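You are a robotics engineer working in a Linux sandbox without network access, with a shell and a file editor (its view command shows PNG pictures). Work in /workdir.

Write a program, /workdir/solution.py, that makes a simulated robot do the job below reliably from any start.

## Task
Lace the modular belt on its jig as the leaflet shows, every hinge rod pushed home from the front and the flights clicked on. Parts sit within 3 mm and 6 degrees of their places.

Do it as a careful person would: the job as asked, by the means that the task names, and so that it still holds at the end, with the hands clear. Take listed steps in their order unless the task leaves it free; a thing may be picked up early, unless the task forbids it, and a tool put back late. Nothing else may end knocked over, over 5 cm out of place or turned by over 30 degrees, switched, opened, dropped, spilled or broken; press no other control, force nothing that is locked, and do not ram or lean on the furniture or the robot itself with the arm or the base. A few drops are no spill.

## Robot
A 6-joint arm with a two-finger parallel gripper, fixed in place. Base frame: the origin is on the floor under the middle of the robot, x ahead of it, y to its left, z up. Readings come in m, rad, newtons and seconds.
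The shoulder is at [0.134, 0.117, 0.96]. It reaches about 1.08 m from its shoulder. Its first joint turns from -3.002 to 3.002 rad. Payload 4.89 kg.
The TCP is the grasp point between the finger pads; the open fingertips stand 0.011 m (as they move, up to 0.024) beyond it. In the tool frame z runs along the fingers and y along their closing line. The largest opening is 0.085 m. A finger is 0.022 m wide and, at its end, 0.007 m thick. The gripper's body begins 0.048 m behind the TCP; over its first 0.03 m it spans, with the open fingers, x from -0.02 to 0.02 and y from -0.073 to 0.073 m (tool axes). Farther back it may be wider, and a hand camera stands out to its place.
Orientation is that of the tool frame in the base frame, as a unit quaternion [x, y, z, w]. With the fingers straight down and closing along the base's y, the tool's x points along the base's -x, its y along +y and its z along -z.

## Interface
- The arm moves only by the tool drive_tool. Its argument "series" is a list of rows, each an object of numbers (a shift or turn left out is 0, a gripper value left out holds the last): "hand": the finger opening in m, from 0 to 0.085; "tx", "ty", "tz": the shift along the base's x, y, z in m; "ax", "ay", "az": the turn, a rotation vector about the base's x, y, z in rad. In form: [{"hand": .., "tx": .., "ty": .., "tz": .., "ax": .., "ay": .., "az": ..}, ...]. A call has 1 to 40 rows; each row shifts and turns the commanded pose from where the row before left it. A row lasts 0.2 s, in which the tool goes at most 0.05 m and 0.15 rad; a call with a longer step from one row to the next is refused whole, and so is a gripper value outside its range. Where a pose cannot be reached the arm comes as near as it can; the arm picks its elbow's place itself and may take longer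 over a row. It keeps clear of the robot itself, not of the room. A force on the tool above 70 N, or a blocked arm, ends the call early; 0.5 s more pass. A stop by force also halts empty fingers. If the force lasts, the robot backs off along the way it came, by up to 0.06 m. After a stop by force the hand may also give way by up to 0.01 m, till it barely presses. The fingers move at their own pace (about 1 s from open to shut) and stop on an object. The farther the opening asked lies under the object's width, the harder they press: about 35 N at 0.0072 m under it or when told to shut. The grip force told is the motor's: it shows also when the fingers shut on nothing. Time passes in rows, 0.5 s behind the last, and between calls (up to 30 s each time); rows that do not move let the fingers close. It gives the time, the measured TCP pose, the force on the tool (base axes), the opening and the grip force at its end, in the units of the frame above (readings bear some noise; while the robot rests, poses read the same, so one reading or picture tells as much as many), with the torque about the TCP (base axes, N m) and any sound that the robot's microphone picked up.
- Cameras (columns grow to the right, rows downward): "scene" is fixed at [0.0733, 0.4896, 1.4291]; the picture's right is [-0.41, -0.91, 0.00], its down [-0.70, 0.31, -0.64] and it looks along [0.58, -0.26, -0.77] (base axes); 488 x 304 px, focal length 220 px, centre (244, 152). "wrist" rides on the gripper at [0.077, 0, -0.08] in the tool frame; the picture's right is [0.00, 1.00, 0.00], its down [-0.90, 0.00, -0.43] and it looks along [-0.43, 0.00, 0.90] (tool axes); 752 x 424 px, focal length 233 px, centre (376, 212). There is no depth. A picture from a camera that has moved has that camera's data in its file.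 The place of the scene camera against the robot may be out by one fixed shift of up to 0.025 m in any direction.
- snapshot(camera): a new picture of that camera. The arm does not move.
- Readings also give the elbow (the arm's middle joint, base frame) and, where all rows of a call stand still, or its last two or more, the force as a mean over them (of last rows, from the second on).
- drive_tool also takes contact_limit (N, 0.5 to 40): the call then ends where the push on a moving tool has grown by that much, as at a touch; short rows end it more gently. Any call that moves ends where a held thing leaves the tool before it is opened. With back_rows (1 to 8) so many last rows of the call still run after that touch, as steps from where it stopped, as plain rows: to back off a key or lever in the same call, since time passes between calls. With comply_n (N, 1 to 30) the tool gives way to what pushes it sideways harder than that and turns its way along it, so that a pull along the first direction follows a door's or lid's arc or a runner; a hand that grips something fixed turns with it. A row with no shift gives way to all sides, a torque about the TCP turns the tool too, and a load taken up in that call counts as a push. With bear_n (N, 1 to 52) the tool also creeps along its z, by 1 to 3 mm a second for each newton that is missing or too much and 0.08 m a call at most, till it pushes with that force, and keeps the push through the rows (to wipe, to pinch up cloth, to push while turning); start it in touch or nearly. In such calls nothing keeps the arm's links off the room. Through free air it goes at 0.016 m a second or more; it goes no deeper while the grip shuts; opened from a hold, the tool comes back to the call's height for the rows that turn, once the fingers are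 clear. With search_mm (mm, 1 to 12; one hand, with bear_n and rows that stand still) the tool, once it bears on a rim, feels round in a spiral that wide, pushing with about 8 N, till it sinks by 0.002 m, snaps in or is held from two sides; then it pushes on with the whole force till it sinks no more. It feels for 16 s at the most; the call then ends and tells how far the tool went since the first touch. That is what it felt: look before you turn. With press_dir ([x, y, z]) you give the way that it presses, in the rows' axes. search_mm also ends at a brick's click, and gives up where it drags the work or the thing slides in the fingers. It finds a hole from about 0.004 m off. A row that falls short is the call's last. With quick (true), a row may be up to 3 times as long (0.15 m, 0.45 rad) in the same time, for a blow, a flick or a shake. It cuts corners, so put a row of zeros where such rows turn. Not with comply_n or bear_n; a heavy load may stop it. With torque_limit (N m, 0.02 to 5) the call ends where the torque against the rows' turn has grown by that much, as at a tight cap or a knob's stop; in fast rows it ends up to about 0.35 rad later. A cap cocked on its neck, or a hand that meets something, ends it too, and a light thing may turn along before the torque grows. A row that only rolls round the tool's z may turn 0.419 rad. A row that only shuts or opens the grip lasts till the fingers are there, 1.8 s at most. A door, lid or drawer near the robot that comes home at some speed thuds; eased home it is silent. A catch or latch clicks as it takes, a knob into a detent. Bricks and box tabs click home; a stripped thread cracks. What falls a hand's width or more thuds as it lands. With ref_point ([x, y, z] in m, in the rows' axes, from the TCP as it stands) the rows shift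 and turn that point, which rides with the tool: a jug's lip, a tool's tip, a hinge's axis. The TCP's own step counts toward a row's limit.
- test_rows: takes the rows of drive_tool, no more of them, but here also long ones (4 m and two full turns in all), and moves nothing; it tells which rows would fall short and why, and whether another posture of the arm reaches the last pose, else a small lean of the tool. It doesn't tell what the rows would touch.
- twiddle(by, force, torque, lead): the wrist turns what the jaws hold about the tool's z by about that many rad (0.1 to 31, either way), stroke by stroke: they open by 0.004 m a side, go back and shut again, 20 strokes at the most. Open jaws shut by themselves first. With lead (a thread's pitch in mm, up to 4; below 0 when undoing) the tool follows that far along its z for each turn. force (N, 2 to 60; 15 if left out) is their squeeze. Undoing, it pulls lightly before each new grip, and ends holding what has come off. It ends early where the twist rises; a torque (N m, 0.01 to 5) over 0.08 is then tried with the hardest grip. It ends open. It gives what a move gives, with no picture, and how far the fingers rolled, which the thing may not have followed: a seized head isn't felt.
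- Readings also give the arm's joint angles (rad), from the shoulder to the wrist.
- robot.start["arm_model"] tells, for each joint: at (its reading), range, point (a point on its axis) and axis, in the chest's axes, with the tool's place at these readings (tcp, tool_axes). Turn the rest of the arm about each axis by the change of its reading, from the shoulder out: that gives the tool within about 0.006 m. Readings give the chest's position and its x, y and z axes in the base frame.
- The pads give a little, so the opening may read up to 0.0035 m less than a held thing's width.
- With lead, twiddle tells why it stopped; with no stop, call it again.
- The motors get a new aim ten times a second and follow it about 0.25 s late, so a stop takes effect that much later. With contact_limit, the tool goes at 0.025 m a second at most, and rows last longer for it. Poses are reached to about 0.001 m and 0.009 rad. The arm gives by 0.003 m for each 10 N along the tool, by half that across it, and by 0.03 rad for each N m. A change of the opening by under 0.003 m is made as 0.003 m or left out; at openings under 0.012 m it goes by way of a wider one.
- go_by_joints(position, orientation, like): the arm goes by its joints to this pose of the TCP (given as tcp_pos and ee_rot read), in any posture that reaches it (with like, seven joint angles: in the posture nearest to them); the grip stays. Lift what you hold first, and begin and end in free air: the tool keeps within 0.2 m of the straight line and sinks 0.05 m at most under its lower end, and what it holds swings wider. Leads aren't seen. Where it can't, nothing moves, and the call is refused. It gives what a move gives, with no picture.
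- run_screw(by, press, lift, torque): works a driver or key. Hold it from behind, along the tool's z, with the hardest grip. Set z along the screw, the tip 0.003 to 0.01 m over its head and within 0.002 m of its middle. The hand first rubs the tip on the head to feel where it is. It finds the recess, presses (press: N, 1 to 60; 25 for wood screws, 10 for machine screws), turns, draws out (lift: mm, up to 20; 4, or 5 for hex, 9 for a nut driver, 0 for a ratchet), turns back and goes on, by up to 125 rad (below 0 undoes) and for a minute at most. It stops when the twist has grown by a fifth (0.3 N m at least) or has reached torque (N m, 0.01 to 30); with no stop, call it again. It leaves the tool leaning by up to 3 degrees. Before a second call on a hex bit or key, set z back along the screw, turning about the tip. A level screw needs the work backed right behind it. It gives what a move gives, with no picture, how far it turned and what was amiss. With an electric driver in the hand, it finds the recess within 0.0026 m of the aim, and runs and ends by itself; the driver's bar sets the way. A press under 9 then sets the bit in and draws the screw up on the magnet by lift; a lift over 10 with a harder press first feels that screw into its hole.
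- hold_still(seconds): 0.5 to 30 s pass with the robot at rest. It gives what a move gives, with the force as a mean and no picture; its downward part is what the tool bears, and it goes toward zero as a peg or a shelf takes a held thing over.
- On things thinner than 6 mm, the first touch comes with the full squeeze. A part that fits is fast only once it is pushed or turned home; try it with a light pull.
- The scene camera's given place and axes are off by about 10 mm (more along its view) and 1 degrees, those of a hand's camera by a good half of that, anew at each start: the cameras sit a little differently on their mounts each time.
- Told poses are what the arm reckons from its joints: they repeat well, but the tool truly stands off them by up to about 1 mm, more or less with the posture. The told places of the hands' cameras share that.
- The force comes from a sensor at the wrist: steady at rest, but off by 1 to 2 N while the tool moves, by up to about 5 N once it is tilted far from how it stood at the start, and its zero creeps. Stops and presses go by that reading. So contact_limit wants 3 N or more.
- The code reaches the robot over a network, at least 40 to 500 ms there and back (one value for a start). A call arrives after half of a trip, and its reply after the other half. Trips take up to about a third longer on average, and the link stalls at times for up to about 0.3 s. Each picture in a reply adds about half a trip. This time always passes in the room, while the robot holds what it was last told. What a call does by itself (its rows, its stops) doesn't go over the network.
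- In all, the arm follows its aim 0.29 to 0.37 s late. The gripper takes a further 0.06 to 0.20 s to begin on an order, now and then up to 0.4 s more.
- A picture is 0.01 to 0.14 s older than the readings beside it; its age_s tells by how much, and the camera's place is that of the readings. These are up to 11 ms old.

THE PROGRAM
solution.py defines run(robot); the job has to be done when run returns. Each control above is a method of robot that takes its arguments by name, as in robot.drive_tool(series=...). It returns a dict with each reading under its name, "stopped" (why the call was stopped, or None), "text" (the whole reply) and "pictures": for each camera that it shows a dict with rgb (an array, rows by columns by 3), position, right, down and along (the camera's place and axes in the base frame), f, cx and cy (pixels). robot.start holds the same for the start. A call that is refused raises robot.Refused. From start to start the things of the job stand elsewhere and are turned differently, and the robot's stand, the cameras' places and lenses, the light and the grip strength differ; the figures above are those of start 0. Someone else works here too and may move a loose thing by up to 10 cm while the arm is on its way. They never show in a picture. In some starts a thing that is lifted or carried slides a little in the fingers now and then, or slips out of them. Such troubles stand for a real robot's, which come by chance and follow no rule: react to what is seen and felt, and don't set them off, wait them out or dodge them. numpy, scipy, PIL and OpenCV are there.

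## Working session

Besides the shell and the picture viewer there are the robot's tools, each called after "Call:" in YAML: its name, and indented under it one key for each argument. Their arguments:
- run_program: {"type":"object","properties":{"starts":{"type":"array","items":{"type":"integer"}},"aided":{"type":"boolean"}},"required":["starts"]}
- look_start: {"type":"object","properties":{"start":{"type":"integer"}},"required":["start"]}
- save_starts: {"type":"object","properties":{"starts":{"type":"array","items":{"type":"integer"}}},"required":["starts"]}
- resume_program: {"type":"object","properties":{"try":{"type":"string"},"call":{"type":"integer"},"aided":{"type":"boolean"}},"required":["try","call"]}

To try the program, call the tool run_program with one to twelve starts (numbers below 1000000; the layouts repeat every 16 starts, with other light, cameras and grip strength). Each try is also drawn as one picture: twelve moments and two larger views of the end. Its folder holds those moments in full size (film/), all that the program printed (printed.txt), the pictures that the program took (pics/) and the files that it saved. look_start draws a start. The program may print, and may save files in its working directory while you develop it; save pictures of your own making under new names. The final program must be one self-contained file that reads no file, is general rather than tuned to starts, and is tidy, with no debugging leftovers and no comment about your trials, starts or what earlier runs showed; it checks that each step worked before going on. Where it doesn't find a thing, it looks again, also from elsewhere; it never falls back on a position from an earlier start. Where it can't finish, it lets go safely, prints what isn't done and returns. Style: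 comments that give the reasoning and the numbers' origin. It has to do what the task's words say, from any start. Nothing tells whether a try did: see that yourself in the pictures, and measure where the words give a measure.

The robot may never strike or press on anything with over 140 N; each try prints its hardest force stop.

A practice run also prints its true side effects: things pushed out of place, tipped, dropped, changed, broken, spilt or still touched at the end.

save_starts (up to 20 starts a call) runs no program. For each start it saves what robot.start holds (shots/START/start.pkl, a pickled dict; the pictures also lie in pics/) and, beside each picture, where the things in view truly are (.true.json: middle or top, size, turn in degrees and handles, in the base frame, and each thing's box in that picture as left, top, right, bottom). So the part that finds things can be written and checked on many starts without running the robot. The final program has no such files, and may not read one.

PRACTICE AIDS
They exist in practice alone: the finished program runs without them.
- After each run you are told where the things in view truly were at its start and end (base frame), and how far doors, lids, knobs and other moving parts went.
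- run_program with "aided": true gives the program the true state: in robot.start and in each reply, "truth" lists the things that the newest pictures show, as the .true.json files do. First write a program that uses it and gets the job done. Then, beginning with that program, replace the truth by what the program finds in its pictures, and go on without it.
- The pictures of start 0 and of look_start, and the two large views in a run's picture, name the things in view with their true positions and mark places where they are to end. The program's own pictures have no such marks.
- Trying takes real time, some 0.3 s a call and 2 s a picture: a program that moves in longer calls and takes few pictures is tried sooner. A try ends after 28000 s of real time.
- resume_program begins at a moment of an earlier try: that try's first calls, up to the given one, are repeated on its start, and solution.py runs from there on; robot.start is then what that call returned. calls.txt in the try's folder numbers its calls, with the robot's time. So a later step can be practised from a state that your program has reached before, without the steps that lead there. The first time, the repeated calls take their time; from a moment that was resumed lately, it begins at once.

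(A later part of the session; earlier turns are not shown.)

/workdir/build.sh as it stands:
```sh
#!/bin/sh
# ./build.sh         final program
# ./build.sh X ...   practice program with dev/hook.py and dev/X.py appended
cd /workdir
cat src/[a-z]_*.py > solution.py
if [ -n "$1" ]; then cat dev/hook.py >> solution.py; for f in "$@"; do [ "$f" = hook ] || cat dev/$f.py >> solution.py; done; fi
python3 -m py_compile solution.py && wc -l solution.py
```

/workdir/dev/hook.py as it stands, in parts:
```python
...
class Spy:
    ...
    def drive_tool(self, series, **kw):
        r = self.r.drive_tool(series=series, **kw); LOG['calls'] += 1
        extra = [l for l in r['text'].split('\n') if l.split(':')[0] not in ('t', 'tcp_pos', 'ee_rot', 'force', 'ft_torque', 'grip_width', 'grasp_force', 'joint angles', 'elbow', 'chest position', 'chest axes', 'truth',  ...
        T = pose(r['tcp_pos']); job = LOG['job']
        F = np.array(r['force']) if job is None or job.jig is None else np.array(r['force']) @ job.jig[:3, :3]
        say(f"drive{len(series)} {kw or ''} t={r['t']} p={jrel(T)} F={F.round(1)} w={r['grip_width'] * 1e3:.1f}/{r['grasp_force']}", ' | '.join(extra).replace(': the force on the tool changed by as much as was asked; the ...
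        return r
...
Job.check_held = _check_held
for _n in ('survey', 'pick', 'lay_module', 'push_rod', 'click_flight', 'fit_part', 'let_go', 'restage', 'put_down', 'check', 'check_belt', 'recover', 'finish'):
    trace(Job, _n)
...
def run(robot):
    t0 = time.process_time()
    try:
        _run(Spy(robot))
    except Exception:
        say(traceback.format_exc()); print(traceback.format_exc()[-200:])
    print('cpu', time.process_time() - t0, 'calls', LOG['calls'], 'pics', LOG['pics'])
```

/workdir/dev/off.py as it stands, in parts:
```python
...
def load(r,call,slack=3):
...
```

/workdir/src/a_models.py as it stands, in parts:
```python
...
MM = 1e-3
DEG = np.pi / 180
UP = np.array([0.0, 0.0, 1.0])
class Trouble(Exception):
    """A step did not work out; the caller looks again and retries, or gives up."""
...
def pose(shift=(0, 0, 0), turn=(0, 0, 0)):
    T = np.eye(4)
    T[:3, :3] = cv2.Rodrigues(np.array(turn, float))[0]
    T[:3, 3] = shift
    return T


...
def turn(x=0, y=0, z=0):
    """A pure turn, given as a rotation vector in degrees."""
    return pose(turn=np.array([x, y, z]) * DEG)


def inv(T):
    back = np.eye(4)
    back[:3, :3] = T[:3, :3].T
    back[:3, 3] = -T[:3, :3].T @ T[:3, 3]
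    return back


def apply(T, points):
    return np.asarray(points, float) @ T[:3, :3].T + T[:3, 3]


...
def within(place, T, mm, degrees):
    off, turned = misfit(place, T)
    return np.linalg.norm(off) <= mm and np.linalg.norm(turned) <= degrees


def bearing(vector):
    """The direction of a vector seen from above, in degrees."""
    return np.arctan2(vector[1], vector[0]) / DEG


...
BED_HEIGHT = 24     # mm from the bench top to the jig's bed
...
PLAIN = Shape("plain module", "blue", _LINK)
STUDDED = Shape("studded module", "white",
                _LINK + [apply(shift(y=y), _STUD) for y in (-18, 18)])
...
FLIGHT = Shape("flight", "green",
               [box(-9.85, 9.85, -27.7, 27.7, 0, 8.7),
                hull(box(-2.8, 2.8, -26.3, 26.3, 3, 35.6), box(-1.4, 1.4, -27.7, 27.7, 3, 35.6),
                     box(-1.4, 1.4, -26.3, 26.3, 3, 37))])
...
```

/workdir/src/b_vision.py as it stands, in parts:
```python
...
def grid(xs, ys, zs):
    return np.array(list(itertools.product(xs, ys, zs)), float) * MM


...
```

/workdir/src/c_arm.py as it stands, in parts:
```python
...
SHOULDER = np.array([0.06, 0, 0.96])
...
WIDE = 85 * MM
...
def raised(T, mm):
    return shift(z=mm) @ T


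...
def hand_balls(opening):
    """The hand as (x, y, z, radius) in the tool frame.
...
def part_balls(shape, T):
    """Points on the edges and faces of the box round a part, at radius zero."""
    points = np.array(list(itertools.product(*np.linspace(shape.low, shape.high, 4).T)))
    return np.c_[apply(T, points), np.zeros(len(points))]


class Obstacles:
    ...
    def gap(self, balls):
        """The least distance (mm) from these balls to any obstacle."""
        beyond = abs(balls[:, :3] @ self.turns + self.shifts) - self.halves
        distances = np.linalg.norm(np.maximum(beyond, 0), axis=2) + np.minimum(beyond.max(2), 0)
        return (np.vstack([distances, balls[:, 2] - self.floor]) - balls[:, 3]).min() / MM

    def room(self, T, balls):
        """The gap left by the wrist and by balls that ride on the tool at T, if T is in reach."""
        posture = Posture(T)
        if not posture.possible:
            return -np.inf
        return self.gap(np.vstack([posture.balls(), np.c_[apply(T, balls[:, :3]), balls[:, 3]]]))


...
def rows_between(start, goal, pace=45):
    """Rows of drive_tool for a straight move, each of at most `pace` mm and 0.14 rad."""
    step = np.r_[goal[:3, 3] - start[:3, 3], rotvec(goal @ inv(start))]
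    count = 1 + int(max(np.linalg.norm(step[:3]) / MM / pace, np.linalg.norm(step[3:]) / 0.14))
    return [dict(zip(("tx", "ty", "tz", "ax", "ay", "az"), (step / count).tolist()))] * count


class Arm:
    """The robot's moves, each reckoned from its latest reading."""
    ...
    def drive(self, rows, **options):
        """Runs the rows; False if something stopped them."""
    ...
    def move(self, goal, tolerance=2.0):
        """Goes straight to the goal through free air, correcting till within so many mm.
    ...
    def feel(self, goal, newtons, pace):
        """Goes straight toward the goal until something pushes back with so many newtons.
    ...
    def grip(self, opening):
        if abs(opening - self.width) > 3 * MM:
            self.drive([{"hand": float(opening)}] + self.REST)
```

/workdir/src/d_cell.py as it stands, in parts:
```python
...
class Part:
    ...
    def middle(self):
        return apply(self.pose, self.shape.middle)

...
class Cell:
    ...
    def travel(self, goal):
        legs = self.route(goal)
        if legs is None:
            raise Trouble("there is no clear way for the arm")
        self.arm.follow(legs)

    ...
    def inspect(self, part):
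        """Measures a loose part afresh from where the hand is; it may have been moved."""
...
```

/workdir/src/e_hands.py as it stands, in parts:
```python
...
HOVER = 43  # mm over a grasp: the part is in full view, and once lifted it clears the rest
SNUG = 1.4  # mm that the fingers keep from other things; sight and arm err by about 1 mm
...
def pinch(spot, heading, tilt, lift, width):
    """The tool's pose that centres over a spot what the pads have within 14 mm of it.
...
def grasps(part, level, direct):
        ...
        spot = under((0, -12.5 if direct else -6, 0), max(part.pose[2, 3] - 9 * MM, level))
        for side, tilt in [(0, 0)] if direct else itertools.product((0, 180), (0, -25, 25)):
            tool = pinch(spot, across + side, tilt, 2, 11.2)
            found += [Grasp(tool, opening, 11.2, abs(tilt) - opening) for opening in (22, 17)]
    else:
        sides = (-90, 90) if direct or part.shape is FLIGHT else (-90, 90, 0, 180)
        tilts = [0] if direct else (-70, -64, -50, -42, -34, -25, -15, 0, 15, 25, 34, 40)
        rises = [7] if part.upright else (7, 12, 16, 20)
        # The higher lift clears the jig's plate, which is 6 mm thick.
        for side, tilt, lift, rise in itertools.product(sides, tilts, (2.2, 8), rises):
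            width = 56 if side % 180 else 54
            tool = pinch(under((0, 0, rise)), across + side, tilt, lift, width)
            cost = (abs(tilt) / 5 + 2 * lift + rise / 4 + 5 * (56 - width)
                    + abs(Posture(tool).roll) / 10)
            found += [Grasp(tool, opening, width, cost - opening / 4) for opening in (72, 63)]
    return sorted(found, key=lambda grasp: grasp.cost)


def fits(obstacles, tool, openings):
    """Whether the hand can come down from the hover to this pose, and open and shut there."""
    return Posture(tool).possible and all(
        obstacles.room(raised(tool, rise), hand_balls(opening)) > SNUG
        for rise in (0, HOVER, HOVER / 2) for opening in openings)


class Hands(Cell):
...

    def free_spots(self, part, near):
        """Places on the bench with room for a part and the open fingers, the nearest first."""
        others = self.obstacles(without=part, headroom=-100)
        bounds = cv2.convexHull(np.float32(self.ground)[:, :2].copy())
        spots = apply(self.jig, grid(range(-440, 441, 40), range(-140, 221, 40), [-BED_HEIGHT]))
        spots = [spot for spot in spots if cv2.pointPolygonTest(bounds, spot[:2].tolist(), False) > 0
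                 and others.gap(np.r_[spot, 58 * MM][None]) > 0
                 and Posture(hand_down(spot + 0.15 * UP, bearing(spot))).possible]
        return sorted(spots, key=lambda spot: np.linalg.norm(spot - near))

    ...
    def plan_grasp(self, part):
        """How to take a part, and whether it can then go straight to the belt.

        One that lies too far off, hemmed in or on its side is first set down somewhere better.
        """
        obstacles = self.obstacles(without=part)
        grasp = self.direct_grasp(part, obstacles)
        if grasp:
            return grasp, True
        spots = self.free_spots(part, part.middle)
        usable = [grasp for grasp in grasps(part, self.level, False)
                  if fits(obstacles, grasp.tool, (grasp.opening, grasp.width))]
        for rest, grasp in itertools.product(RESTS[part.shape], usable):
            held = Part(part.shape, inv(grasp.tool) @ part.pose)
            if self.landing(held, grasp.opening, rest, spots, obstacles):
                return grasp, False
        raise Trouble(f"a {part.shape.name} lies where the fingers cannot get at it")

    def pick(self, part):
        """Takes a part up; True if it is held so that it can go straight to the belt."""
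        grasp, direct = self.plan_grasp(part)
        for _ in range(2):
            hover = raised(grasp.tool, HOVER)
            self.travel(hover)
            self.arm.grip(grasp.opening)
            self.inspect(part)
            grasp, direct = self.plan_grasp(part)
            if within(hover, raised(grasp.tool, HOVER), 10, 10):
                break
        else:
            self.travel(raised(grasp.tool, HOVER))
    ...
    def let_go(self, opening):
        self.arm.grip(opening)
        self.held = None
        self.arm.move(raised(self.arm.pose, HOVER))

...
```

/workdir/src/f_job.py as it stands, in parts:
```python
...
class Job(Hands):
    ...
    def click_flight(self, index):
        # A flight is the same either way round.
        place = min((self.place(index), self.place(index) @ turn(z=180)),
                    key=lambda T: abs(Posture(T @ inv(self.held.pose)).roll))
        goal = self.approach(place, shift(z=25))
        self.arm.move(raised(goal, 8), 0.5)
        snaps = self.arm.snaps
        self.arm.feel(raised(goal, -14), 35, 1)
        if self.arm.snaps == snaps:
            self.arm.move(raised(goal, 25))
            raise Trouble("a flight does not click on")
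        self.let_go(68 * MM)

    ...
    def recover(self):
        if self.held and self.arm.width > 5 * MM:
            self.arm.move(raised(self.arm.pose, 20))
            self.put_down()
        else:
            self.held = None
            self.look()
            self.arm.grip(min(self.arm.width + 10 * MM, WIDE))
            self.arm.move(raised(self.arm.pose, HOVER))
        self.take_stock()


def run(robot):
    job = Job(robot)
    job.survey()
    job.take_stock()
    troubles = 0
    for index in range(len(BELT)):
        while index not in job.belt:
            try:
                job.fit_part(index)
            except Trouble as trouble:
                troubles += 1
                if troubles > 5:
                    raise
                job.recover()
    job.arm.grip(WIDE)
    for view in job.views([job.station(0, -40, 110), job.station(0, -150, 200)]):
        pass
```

View /workdir/runs/013_start5/film.png

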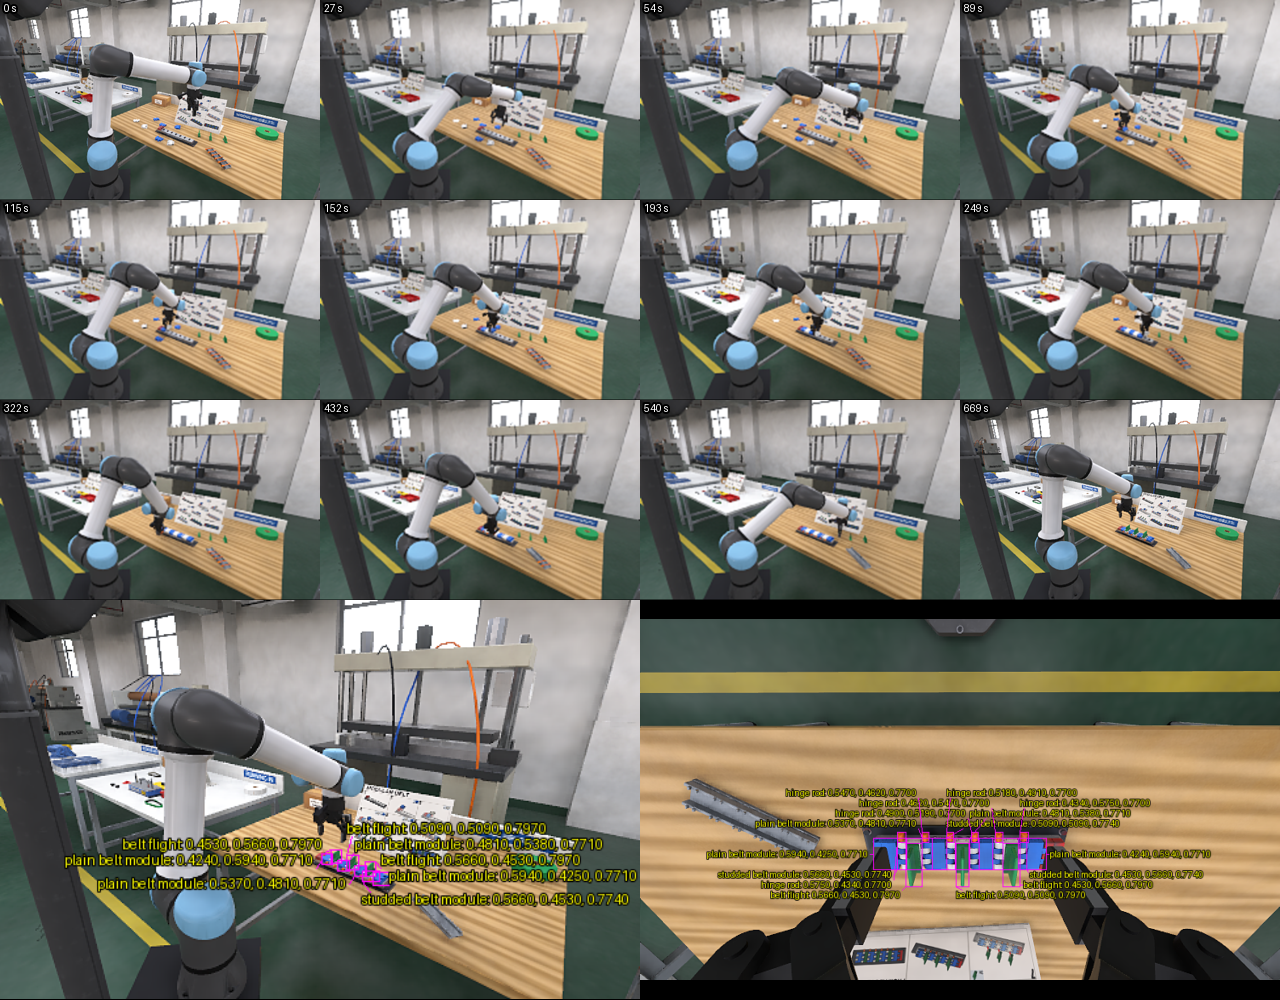

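```bash
cd /workdir && for s in 3 6 9 11; do grep -n "left the tool" runs/013_start$s/printed.txt | cut -c1-200; done; sed -n 1,200p runs/013_start5/printed.txt | cut -c1-170 | sed -n 50,130p
```

```text
90:[54]     drive9  t=104.2 p=[-124.9  -53.3   59.9] F=[ 0.2  0.4 -0.5] w=12.5/0.6 stopped in row 5: the held thing left the tool; the commanded pose is now the measured one {'stopped in row 5': 'the 
182:[107]     drive5  t=216.3 p=[-303.4  158.8   41.1] F=[ 0.8  1.2 -1.1] w=43.3/1.0 stopped in row 5: the held thing left the tool; the commanded pose is now the measured one {'stopped in row 5': 'th
128:[79]     drive5  t=171.5 p=[-164.3 -122.5   41.5] F=[-0.2  0.2 -0.5] w=39.8/1.1 stopped in row 5: the held thing left the tool; the commanded pose is now the measured one {'stopped in row 5': 'the
176:[113]     drive5  t=255.1 p=[-337.4  -46.9   40.9] F=[-0.6  0.1 -1.2] w=32.7/1.3 stopped in row 5: the held thing left the tool; the commanded pose is now the measured one {'stopped in row 5': 'th
167:[111]     drive5  t=245.7 p=[  3.8 122.8  40.7] F=[-0.1  0.2 -0.4] w=43.5/1.1 stopped in row 5: the held thing left the tool; the commanded pose is now the measured one {'stopped in row 5': 'the h
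[30]   rod q=0.81 at [ 421.  -101.1   -5.6] yaw -79.5 tilt 0
[30]   rod q=0.81 at [364.9 -62.4  -5.6] yaw -79.5 tilt 0
[30]   rod q=0.78 at [336.9 -43.   -5.7] yaw -79.5 tilt 0
[30]   rod q=0.78 at [308.8 -23.9  -5.7] yaw -79.4 tilt 0
[30]   rod q=0.71 at [280.6  -4.4  -5.6] yaw -79.2 tilt 0
[30] > fit_part 0
[30]   > pick plain module q=0.90 at [-197.8   88.1  -17.2] yaw 44.6 tilt 0
[31]     drive13  t=67.0 p=[-197.6   88.5   41.9] F=[-0.7  0.1  0.3] w=85.3/0.1  
[32]     drive3  t=69.0 p=[-197.7   88.4   41.9] F=[0.1 0.2 0.3] w=72.4/0.0  
[32]     > inspect plain module q=0.90 at [-197.8   88.1  -17.2] yaw 44.6 tilt 0
[33]       snap
[33]       plain module q=0.88 at [-197.5   87.7  -16.3] yaw 44.6 tilt 0 err [-0.58  0.41  2.68] yaw 0.6 tilt 0
[34]     drive11 {'contact_limit': 5} t=72.8 p=[-197.3   87.6   -2.7] F=[ 0.   0.3 -0. ] w=72.4/0.2  
[35]     drive3  t=74.9 p=[-197.3   87.6   -2.4] F=[-0.1  0.6  0.4] w=56.1/33.1  
[36]     drive5  t=76.8 p=[-197.2   87.6   41.3] F=[-0.  -0.  -0.4] w=56.1/33.7  
[36]   > lay_module 0
[37]     drive18  t=81.4 p=[-120.1   -1.    53.1] F=[-0.2  0.4 -0.3] w=56.1/33.3  
[38]     snap
[38]     held: steady 285/0.87 [0.41 0.11 0.21 0.04 0.03 0.06] slid 291/0.89 [-0.31  0.16  1.05  0.09  0.1   0.14] err [-0.61  1.21  2.97] yaw 0.3 tilt 0
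[39]     drive3  t=83.6 p=[-119.9    0.3   38.2] F=[-0.   0.1 -0.3] w=56.1/34.0  
[40]     drive22 {'contact_limit': 6} t=88.6 p=[-120.1    0.4   21.6] F=[ 0.2 -0.2  1. ] w=56.1/32.8 stopped in row 21 {'stopped in row 21': "the force on the tool change
[40]     > let_go 0.068
[41]       drive3  t=90.3 p=[-120.1    0.4   21.6] F=[0.  0.1 0.6] w=68.3/0.1  
[42]       drive5  t=92.3 p=[-120.2    0.3   64.6] F=[0.2 0.4 0.1] w=68.3/0.0  
[43]   snap
[43] > fit_part 1
[43]   > pick studded module q=0.95 at [  18.8 -103.4  -13.7] yaw -198.3 tilt 0
[44]     drive11  t=96.0 p=[  19.3 -102.9   41.6] F=[0.1 0.1 0.2] w=68.3/0.0  
[45]     drive3  t=97.7 p=[  19.4 -102.9   41.6] F=[0.3 0.  0.3] w=72.4/0.0  
[45]     > inspect studded module q=0.95 at [  18.8 -103.4  -13.7] yaw -198.3 tilt 0
[46]       snap
[46]       studded module q=0.92 at [  18.1 -103.5  -13.7] yaw -198.3 tilt 1 err [-0.18  0.69  2.31] yaw -0.3 tilt 0
[47]     drive3  t=99.9 p=[  18.3 -104.4   41.1] F=[0.1 0.1 0.3] w=72.4/0.1  
[48]     drive11 {'contact_limit': 5} t=103.0 p=[  16.9 -102.8   -2.3] F=[-0.2  0.4  0.4] w=72.4/0.0  
[49]     drive3  t=104.5 p=[  18.9 -103.7   -1. ] F=[-0.6  0.3  0.1] w=72.4/0.0  
[50]     drive3  t=106.7 p=[  18.8 -103.5   -1. ] F=[-0.2  0.1  0.3] w=56.1/33.7  
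[51]     drive5  t=108.7 p=[  17.2 -103.6   40.7] F=[-0.1 -0.  -0.6] w=56.1/33.6  
[51]   > lay_module 1
[52]     drive26  t=114.9 p=[-79.8   0.1  54.5] F=[-0.2  0.1 -0.5] w=56.1/33.8  
[53]     snap
[53]     held: steady 237/0.69 [-0.89 -0.08  0.1  -0.04 -0.12 -0.18] slid 246/0.71 [-1.34 -0.06  0.64 -0.2  -0.82 -0.2 ] err [0.45 0.6  2.71] yaw 0.2 tilt 1
[54]     drive3  t=117.1 p=[-80.    0.3  39.7] F=[0.2 0.1 0.5] w=56.1/33.5  
[55]     drive3  t=118.6 p=[-79.4  -0.6  39.4] F=[0.1 0.4 0.1] w=56.1/33.4  
[56]     drive3  t=120.1 p=[-80.    0.3  39.2] F=[-0.1  0.1 -0.2] w=56.1/33.3  
[57]     drive21 {'contact_limit': 6} t=125.1 p=[-79.8   0.4  23.3] F=[-0.1  0.4  0.8] w=56.1/33.7 stopped in row 21 {'stopped in row 21': "the force on the tool changed 
[57]     > let_go 0.068
[58]       drive3  t=126.9 p=[-79.8   0.5  23.4] F=[-0.3  0.3 -0. ] w=68.3/0.0  
[59]       drive5  t=128.8 p=[-79.7  -0.1  66.3] F=[ 0.2  0.6 -0.3] w=68.3/0.0  
[60]   snap
[60] > fit_part 2
[60]   > pick plain module q=0.91 at [ -84.1 -117.7  -17.2] yaw 41.8 tilt 0
[61]     drive19  t=134.1 p=[ -83.8 -116.5   41.3] F=[0.1 0.5 0.4] w=68.3/0.0  
[62]     drive3  t=135.7 p=[ -83.8 -116.5   41.3] F=[0.1 0.4 0.2] w=72.4/0.0  
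[62]     > inspect plain module q=0.91 at [ -84.1 -117.7  -17.2] yaw 41.8 tilt 0
[63]       snap
[63]       plain module q=0.89 at [ -84.2 -118.   -16.1] yaw 41.7 tilt 0 err [-0.8  -0.22  2.79] yaw -0.3 tilt 0
[64]     drive3  t=137.9 p=[ -83.8 -117.9   41.4] F=[-0.3  0.4  0.6] w=72.4/0.0  
[65]     drive11 {'contact_limit': 5} t=141.0 p=[ -84.5 -118.1   -1.9] F=[-0.1  0.1  0.7] w=72.4/0.0  
[66]     drive3  t=143.1 p=[ -84.4 -118.1   -1.6] F=[0.1 0.  0.6] w=56.1/33.6  
[67]     drive5  t=145.1 p=[ -83.6 -117.8   41.2] F=[ 0.2  0.6 -0.1] w=56.1/33.6  
[67]   > lay_module 2
[68]     drive18  t=149.6 p=[-39.4  -0.4  53.2] F=[-0.4  0.2 -0.2] w=56.1/33.4  
[69]     snap
[69]     held: steady 280/0.86 [ 0.27 -0.08  0.22  0.09  0.04 -0.19] slid 292/0.91 [-0.49 -0.05  1.05  0.19  0.44 -0.19] err [-0.14  0.46  2.57] yaw 0.2 tilt 0
[70]     drive3  t=151.8 p=[-40.    0.3  38.9] F=[0.4 0.5 0.3] w=56.1/33.3  
[71]     drive22 {'contact_limit': 6} t=156.9 p=[-40.1   0.3  22.1] F=[-0.1 -0.4  1.3] w=56.1/33.5 stopped in row 21 {'stopped in row 21': "the force on the tool changed 
[71]     > let_go 0.068
[72]       drive3  t=158.7 p=[-40.1   0.3  22.1] F=[0.1 0.6 0.7] w=68.3/0.1  
[73]       drive5  t=160.6 p=[-40.    0.1  65. ] F=[ 0.1  0.4 -0. ] w=68.3/0.0  
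[74]   snap
[74] > fit_part 3
[74]   > pick studded module q=0.93 at [-308.7  -37.6  -14.1] yaw -4.3 tilt 0
[75]     drive13  t=164.7 p=[-309.1  -37.6   41.9] F=[0.1 0.2 0.2] w=68.3/0.0  
[76]     drive3  t=166.3 p=[-309.2  -37.5   41.9] F=[0.1 0.6 0.1] w=72.4/0.0  
[76]     > inspect studded module q=0.93 at [-308.7  -37.6  -14.1] yaw -4.3 tilt 0
[77]       snap
[77]       studded module q=0.92 at [-309.3  -37.5  -13.7] yaw -4.1 tilt 0 err [-0.12  0.8   2.16] yaw -0.1 tilt 0
[78]     drive3  t=168.5 p=[-309.1  -37.7   40.7] F=[ 0.1  0.6 -0. ] w=72.4/0.0  
[79]     drive11 {'contact_limit': 5} t=171.6 p=[-309.   -38.    -1.1] F=[-0.1  1.1  0.8] w=72.4/0.0  
[80]     drive3  t=173.2 p=[-309.6  -37.4   -0.7] F=[0.1 0.4 0.5] w=72.4/0.1  
[81]     drive3  t=175.1 p=[-309.7  -37.5   -0.6] F=[-0.1  0.1  0.7] w=56.1/32.8  
```

```bash
cd /workdir && python3 - <<'EOF'
import re
p='src/e_hands.py'; s=open(p).read()
s=s.replace('''        # The higher lift clears the jig's plate, which is 6 mm thick.
        for side, tilt, lift, rise in itertools.product(sides, tilts, (2.2, 8), rises):''','''        # The higher lift clears the jig's plate, which is 6 mm thick. A standing flight is held
        # by the upper half of its foot, which keeps the fingertips off the rods' heads later.
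        lifts = (4.5 if part.shape is FLIGHT and part.upright else 2.2, 8)
        for side, tilt, lift, rise in itertools.product(sides, tilts, lifts, rises):''')
s=s.replace('''        """How to take a part, and whether it can then go straight to the belt.

        One that lies too far off, hemmed in or on its side is first set down somewhere better.
        """''','''        """How to take a part (None if it can't be), and whether it can go straight to the belt.

        One that lies too far off, hemmed in or on its side is first set down somewhere better.
        """''')
s=s.replace('''        raise Trouble(f"a {part.shape.name} lies where the fingers cannot get at it")

    def pick(self, part):
        """Takes a part up; True if it is held so that it can go straight to the belt."""
        grasp, direct = self.plan_grasp(part)
        for _ in range(2):
            hover = raised(grasp.tool, HOVER)
            self.travel(hover)
            self.arm.grip(grasp.opening)
            self.inspect(part)
            grasp, direct = self.plan_grasp(part)
            if within(hover, raised(grasp.tool, HOVER), 10, 10):
                break
''','''        return None, False

    def plan_drag(self, part):
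        """The tool's pose with shut fingertips on a part, and a clear way to draw it along."""
        obstacles, balls = self.obstacles(without=part), hand_balls(0)
        beside = self.obstacles(without=part, headroom=-100)
        body = part_balls(part.shape, part.pose)
        top = np.r_[part.middle[:2], apply(part.pose, part.shape.pieces[0])[:, 2].max()]
        outward = bearing(top - SHOULDER)
        for tilt, aside, length, veer in itertools.product(
                (0, 15, 25, 34, 42, 50), (0, 20, -20, 45, -45), (90, 50),
                (0, 25, -25, 50, -50, 90, -90, 135, -135, 180)):
            tool = pinch(top - 13.9 * MM * UP, outward + aside, tilt, 13.9, 0)
            way = apply(turn(z=outward + veer), [-length * MM, 0, 0])
            steps = np.linspace(0, 1, 7)[:, None] * way
            gaps = [beside.gap(body + np.r_[step, 0]) for step in steps]
            if (min(gaps) > min(gaps[0], 4) - 0.5 and gaps[-1] > 20 and self.on_bench(top + way)
                    and fits(obstacles, tool, [0])
                    and all(obstacles.room(pose(step) @ tool, balls) > SNUG for step in steps)):
                return tool, way
        raise Trouble(f"a {part.shape.name} lies where the fingers cannot get at it")

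    def drag(self, part):
        """Slides a part out to where it can be taken; the pads hold better than the bench does."""
        tool, way = self.plan_drag(part)
        self.travel(raised(tool, HOVER))
        self.inspect(part)
        tool, way = self.plan_drag(part)
        self.arm.grip(0)
        self.travel(raised(tool, HOVER))
        self.arm.feel(raised(tool, -15), 4, 2)
        self.arm.drive(rows_between(pose(), pose(way), 5), bear_n=8, press_dir=(-UP).tolist())
        self.arm.move(raised(self.arm.pose, HOVER))
        self.arm.grip(WIDE)
        part.pose = pose(way) @ part.pose
        self.inspect(part)

    def pick(self, part):
        """Takes a part up; True if it is held so that it can go straight to the belt."""
        grasp, direct = self.plan_grasp(part)
        if grasp is None:
            self.drag(part)
            grasp, direct = self.plan_grasp(part)
        for _ in range(2):
            if grasp is None:
                raise Trouble(f"there is no room to take a {part.shape.name}")
            hover = raised(grasp.tool, HOVER)
            self.travel(hover)
            self.arm.grip(grasp.opening)
            self.inspect(part)
            grasp, direct = self.plan_grasp(part)
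            if grasp and within(hover, raised(grasp.tool, HOVER), 10, 10):
                break
''')
s=s.replace('''    def free_spots(self, part, near):''','''    def on_bench(self, spot):
        """Whether a spot lies among points that are known to be on the bench."""
        bounds = cv2.convexHull(np.float32(self.ground)[:, :2].copy())
        return cv2.pointPolygonTest(bounds, spot[:2].tolist(), False) > 0

    def free_spots(self, part, near):''')
s=s.replace('''        bounds = cv2.convexHull(np.float32(self.ground)[:, :2].copy())
        spots = apply(self.jig, grid(range(-440, 441, 40), range(-140, 221, 40), [-BED_HEIGHT]))
        spots = [spot for spot in spots if cv2.pointPolygonTest(bounds, spot[:2].tolist(), False) > 0
                 and others.gap(np.r_[spot, 58 * MM][None]) > 0''','''        spots = apply(self.jig, grid(range(-440, 441, 40), range(-140, 221, 40), [-BED_HEIGHT]))
        spots = [spot for spot in spots if self.on_bench(spot)
                 and others.gap(np.r_[spot, 58 * MM][None]) > 0''')
open(p,'w').write(s)
p='src/f_job.py'; s=open(p).read()
s=s.replace('''        if self.held and self.arm.width > 5 * MM:''','''        self.arm.drive(3 * Arm.REST)  # fingers that have lost their part shut meanwhile
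        if self.held and self.arm.width > 3 * MM:''')
s=s.replace("troubles > 5","troubles > 9")
s=s.replace('''            self.arm.move(raised(goal, 25))
            raise Trouble("a flight does not click on")
        self.let_go(68 * MM)''','''            self.arm.move(raised(goal, 25))
            raise Trouble("a flight does not click on")
        self.let_go(64 * MM)''')
open(p,'w').write(s)
p='dev/hook.py'; s=open(p).read()
s=s.replace("'put_down', 'check',","'put_down', 'drag', 'check',")
s=s.replace("""{k: v for k, v in r.items() if k not in self.start and k not in ('truth', 'mean force', "joints allow a turn about the tool's z of")} or '')""","""'')""")
s=s.replace("""    print('cpu',""","""    print('cpu',""")
open(p,'w').write(s)
EOF
./build.sh hook && cat > dev/t4.py <<'EOF'
exec(open('/workdir/dev/off.py').read())
import time
for s,c in ((2,110),(8,None)):
    r=f'/workdir/runs/013_start{s}'
    c=c or max(int(f[-7:-4]) for f in glob.glob(r+'/s*.pkl'))
    job,v=load(r,c)
    print(s,c,len(job.loose),(apply(inv(job.jig),job.leaflet[:3,3])*1e3).round(),bearing(job.leaflet[:,0]))
    for p in job.loose:
        if p.shape in (PLAIN,STUDDED):
            t0=time.time(); g,d=job.plan_grasp(p); print(p.shape.name,(apply(inv(job.jig),p.middle)*1e3).round(),g is not None,d,round(time.time()-t0,1))
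            if g is None:
                t0=time.time(); tool,way=job.plan_drag(p); print('  drag',np.arccos(-tool[2,2])/DEG,bearing(tool[:,2])+45,way@job.jig[:3,:3]*1e3,round(time.time()-t0,1))
EOF
python3 dev/t4.py
```

```text
1480 solution.py
2 110 12 [ 71. 256. -24.] -38.6795029135451
plain module [-393.  159.  -17.] True False 0.4
plain module [-222.  247.  -17.] False False 0.1
  drag 34.00000000000001 107.91315151118104 [ 27.73 -85.62  -0.  ] 1.0
studded module [ 58. 111. -14.] True True 0.0
8 177 10 [ 30. 218. -24.] -41.579475479999005
plain module [-293.  157.  -17.] True False 0.9
```

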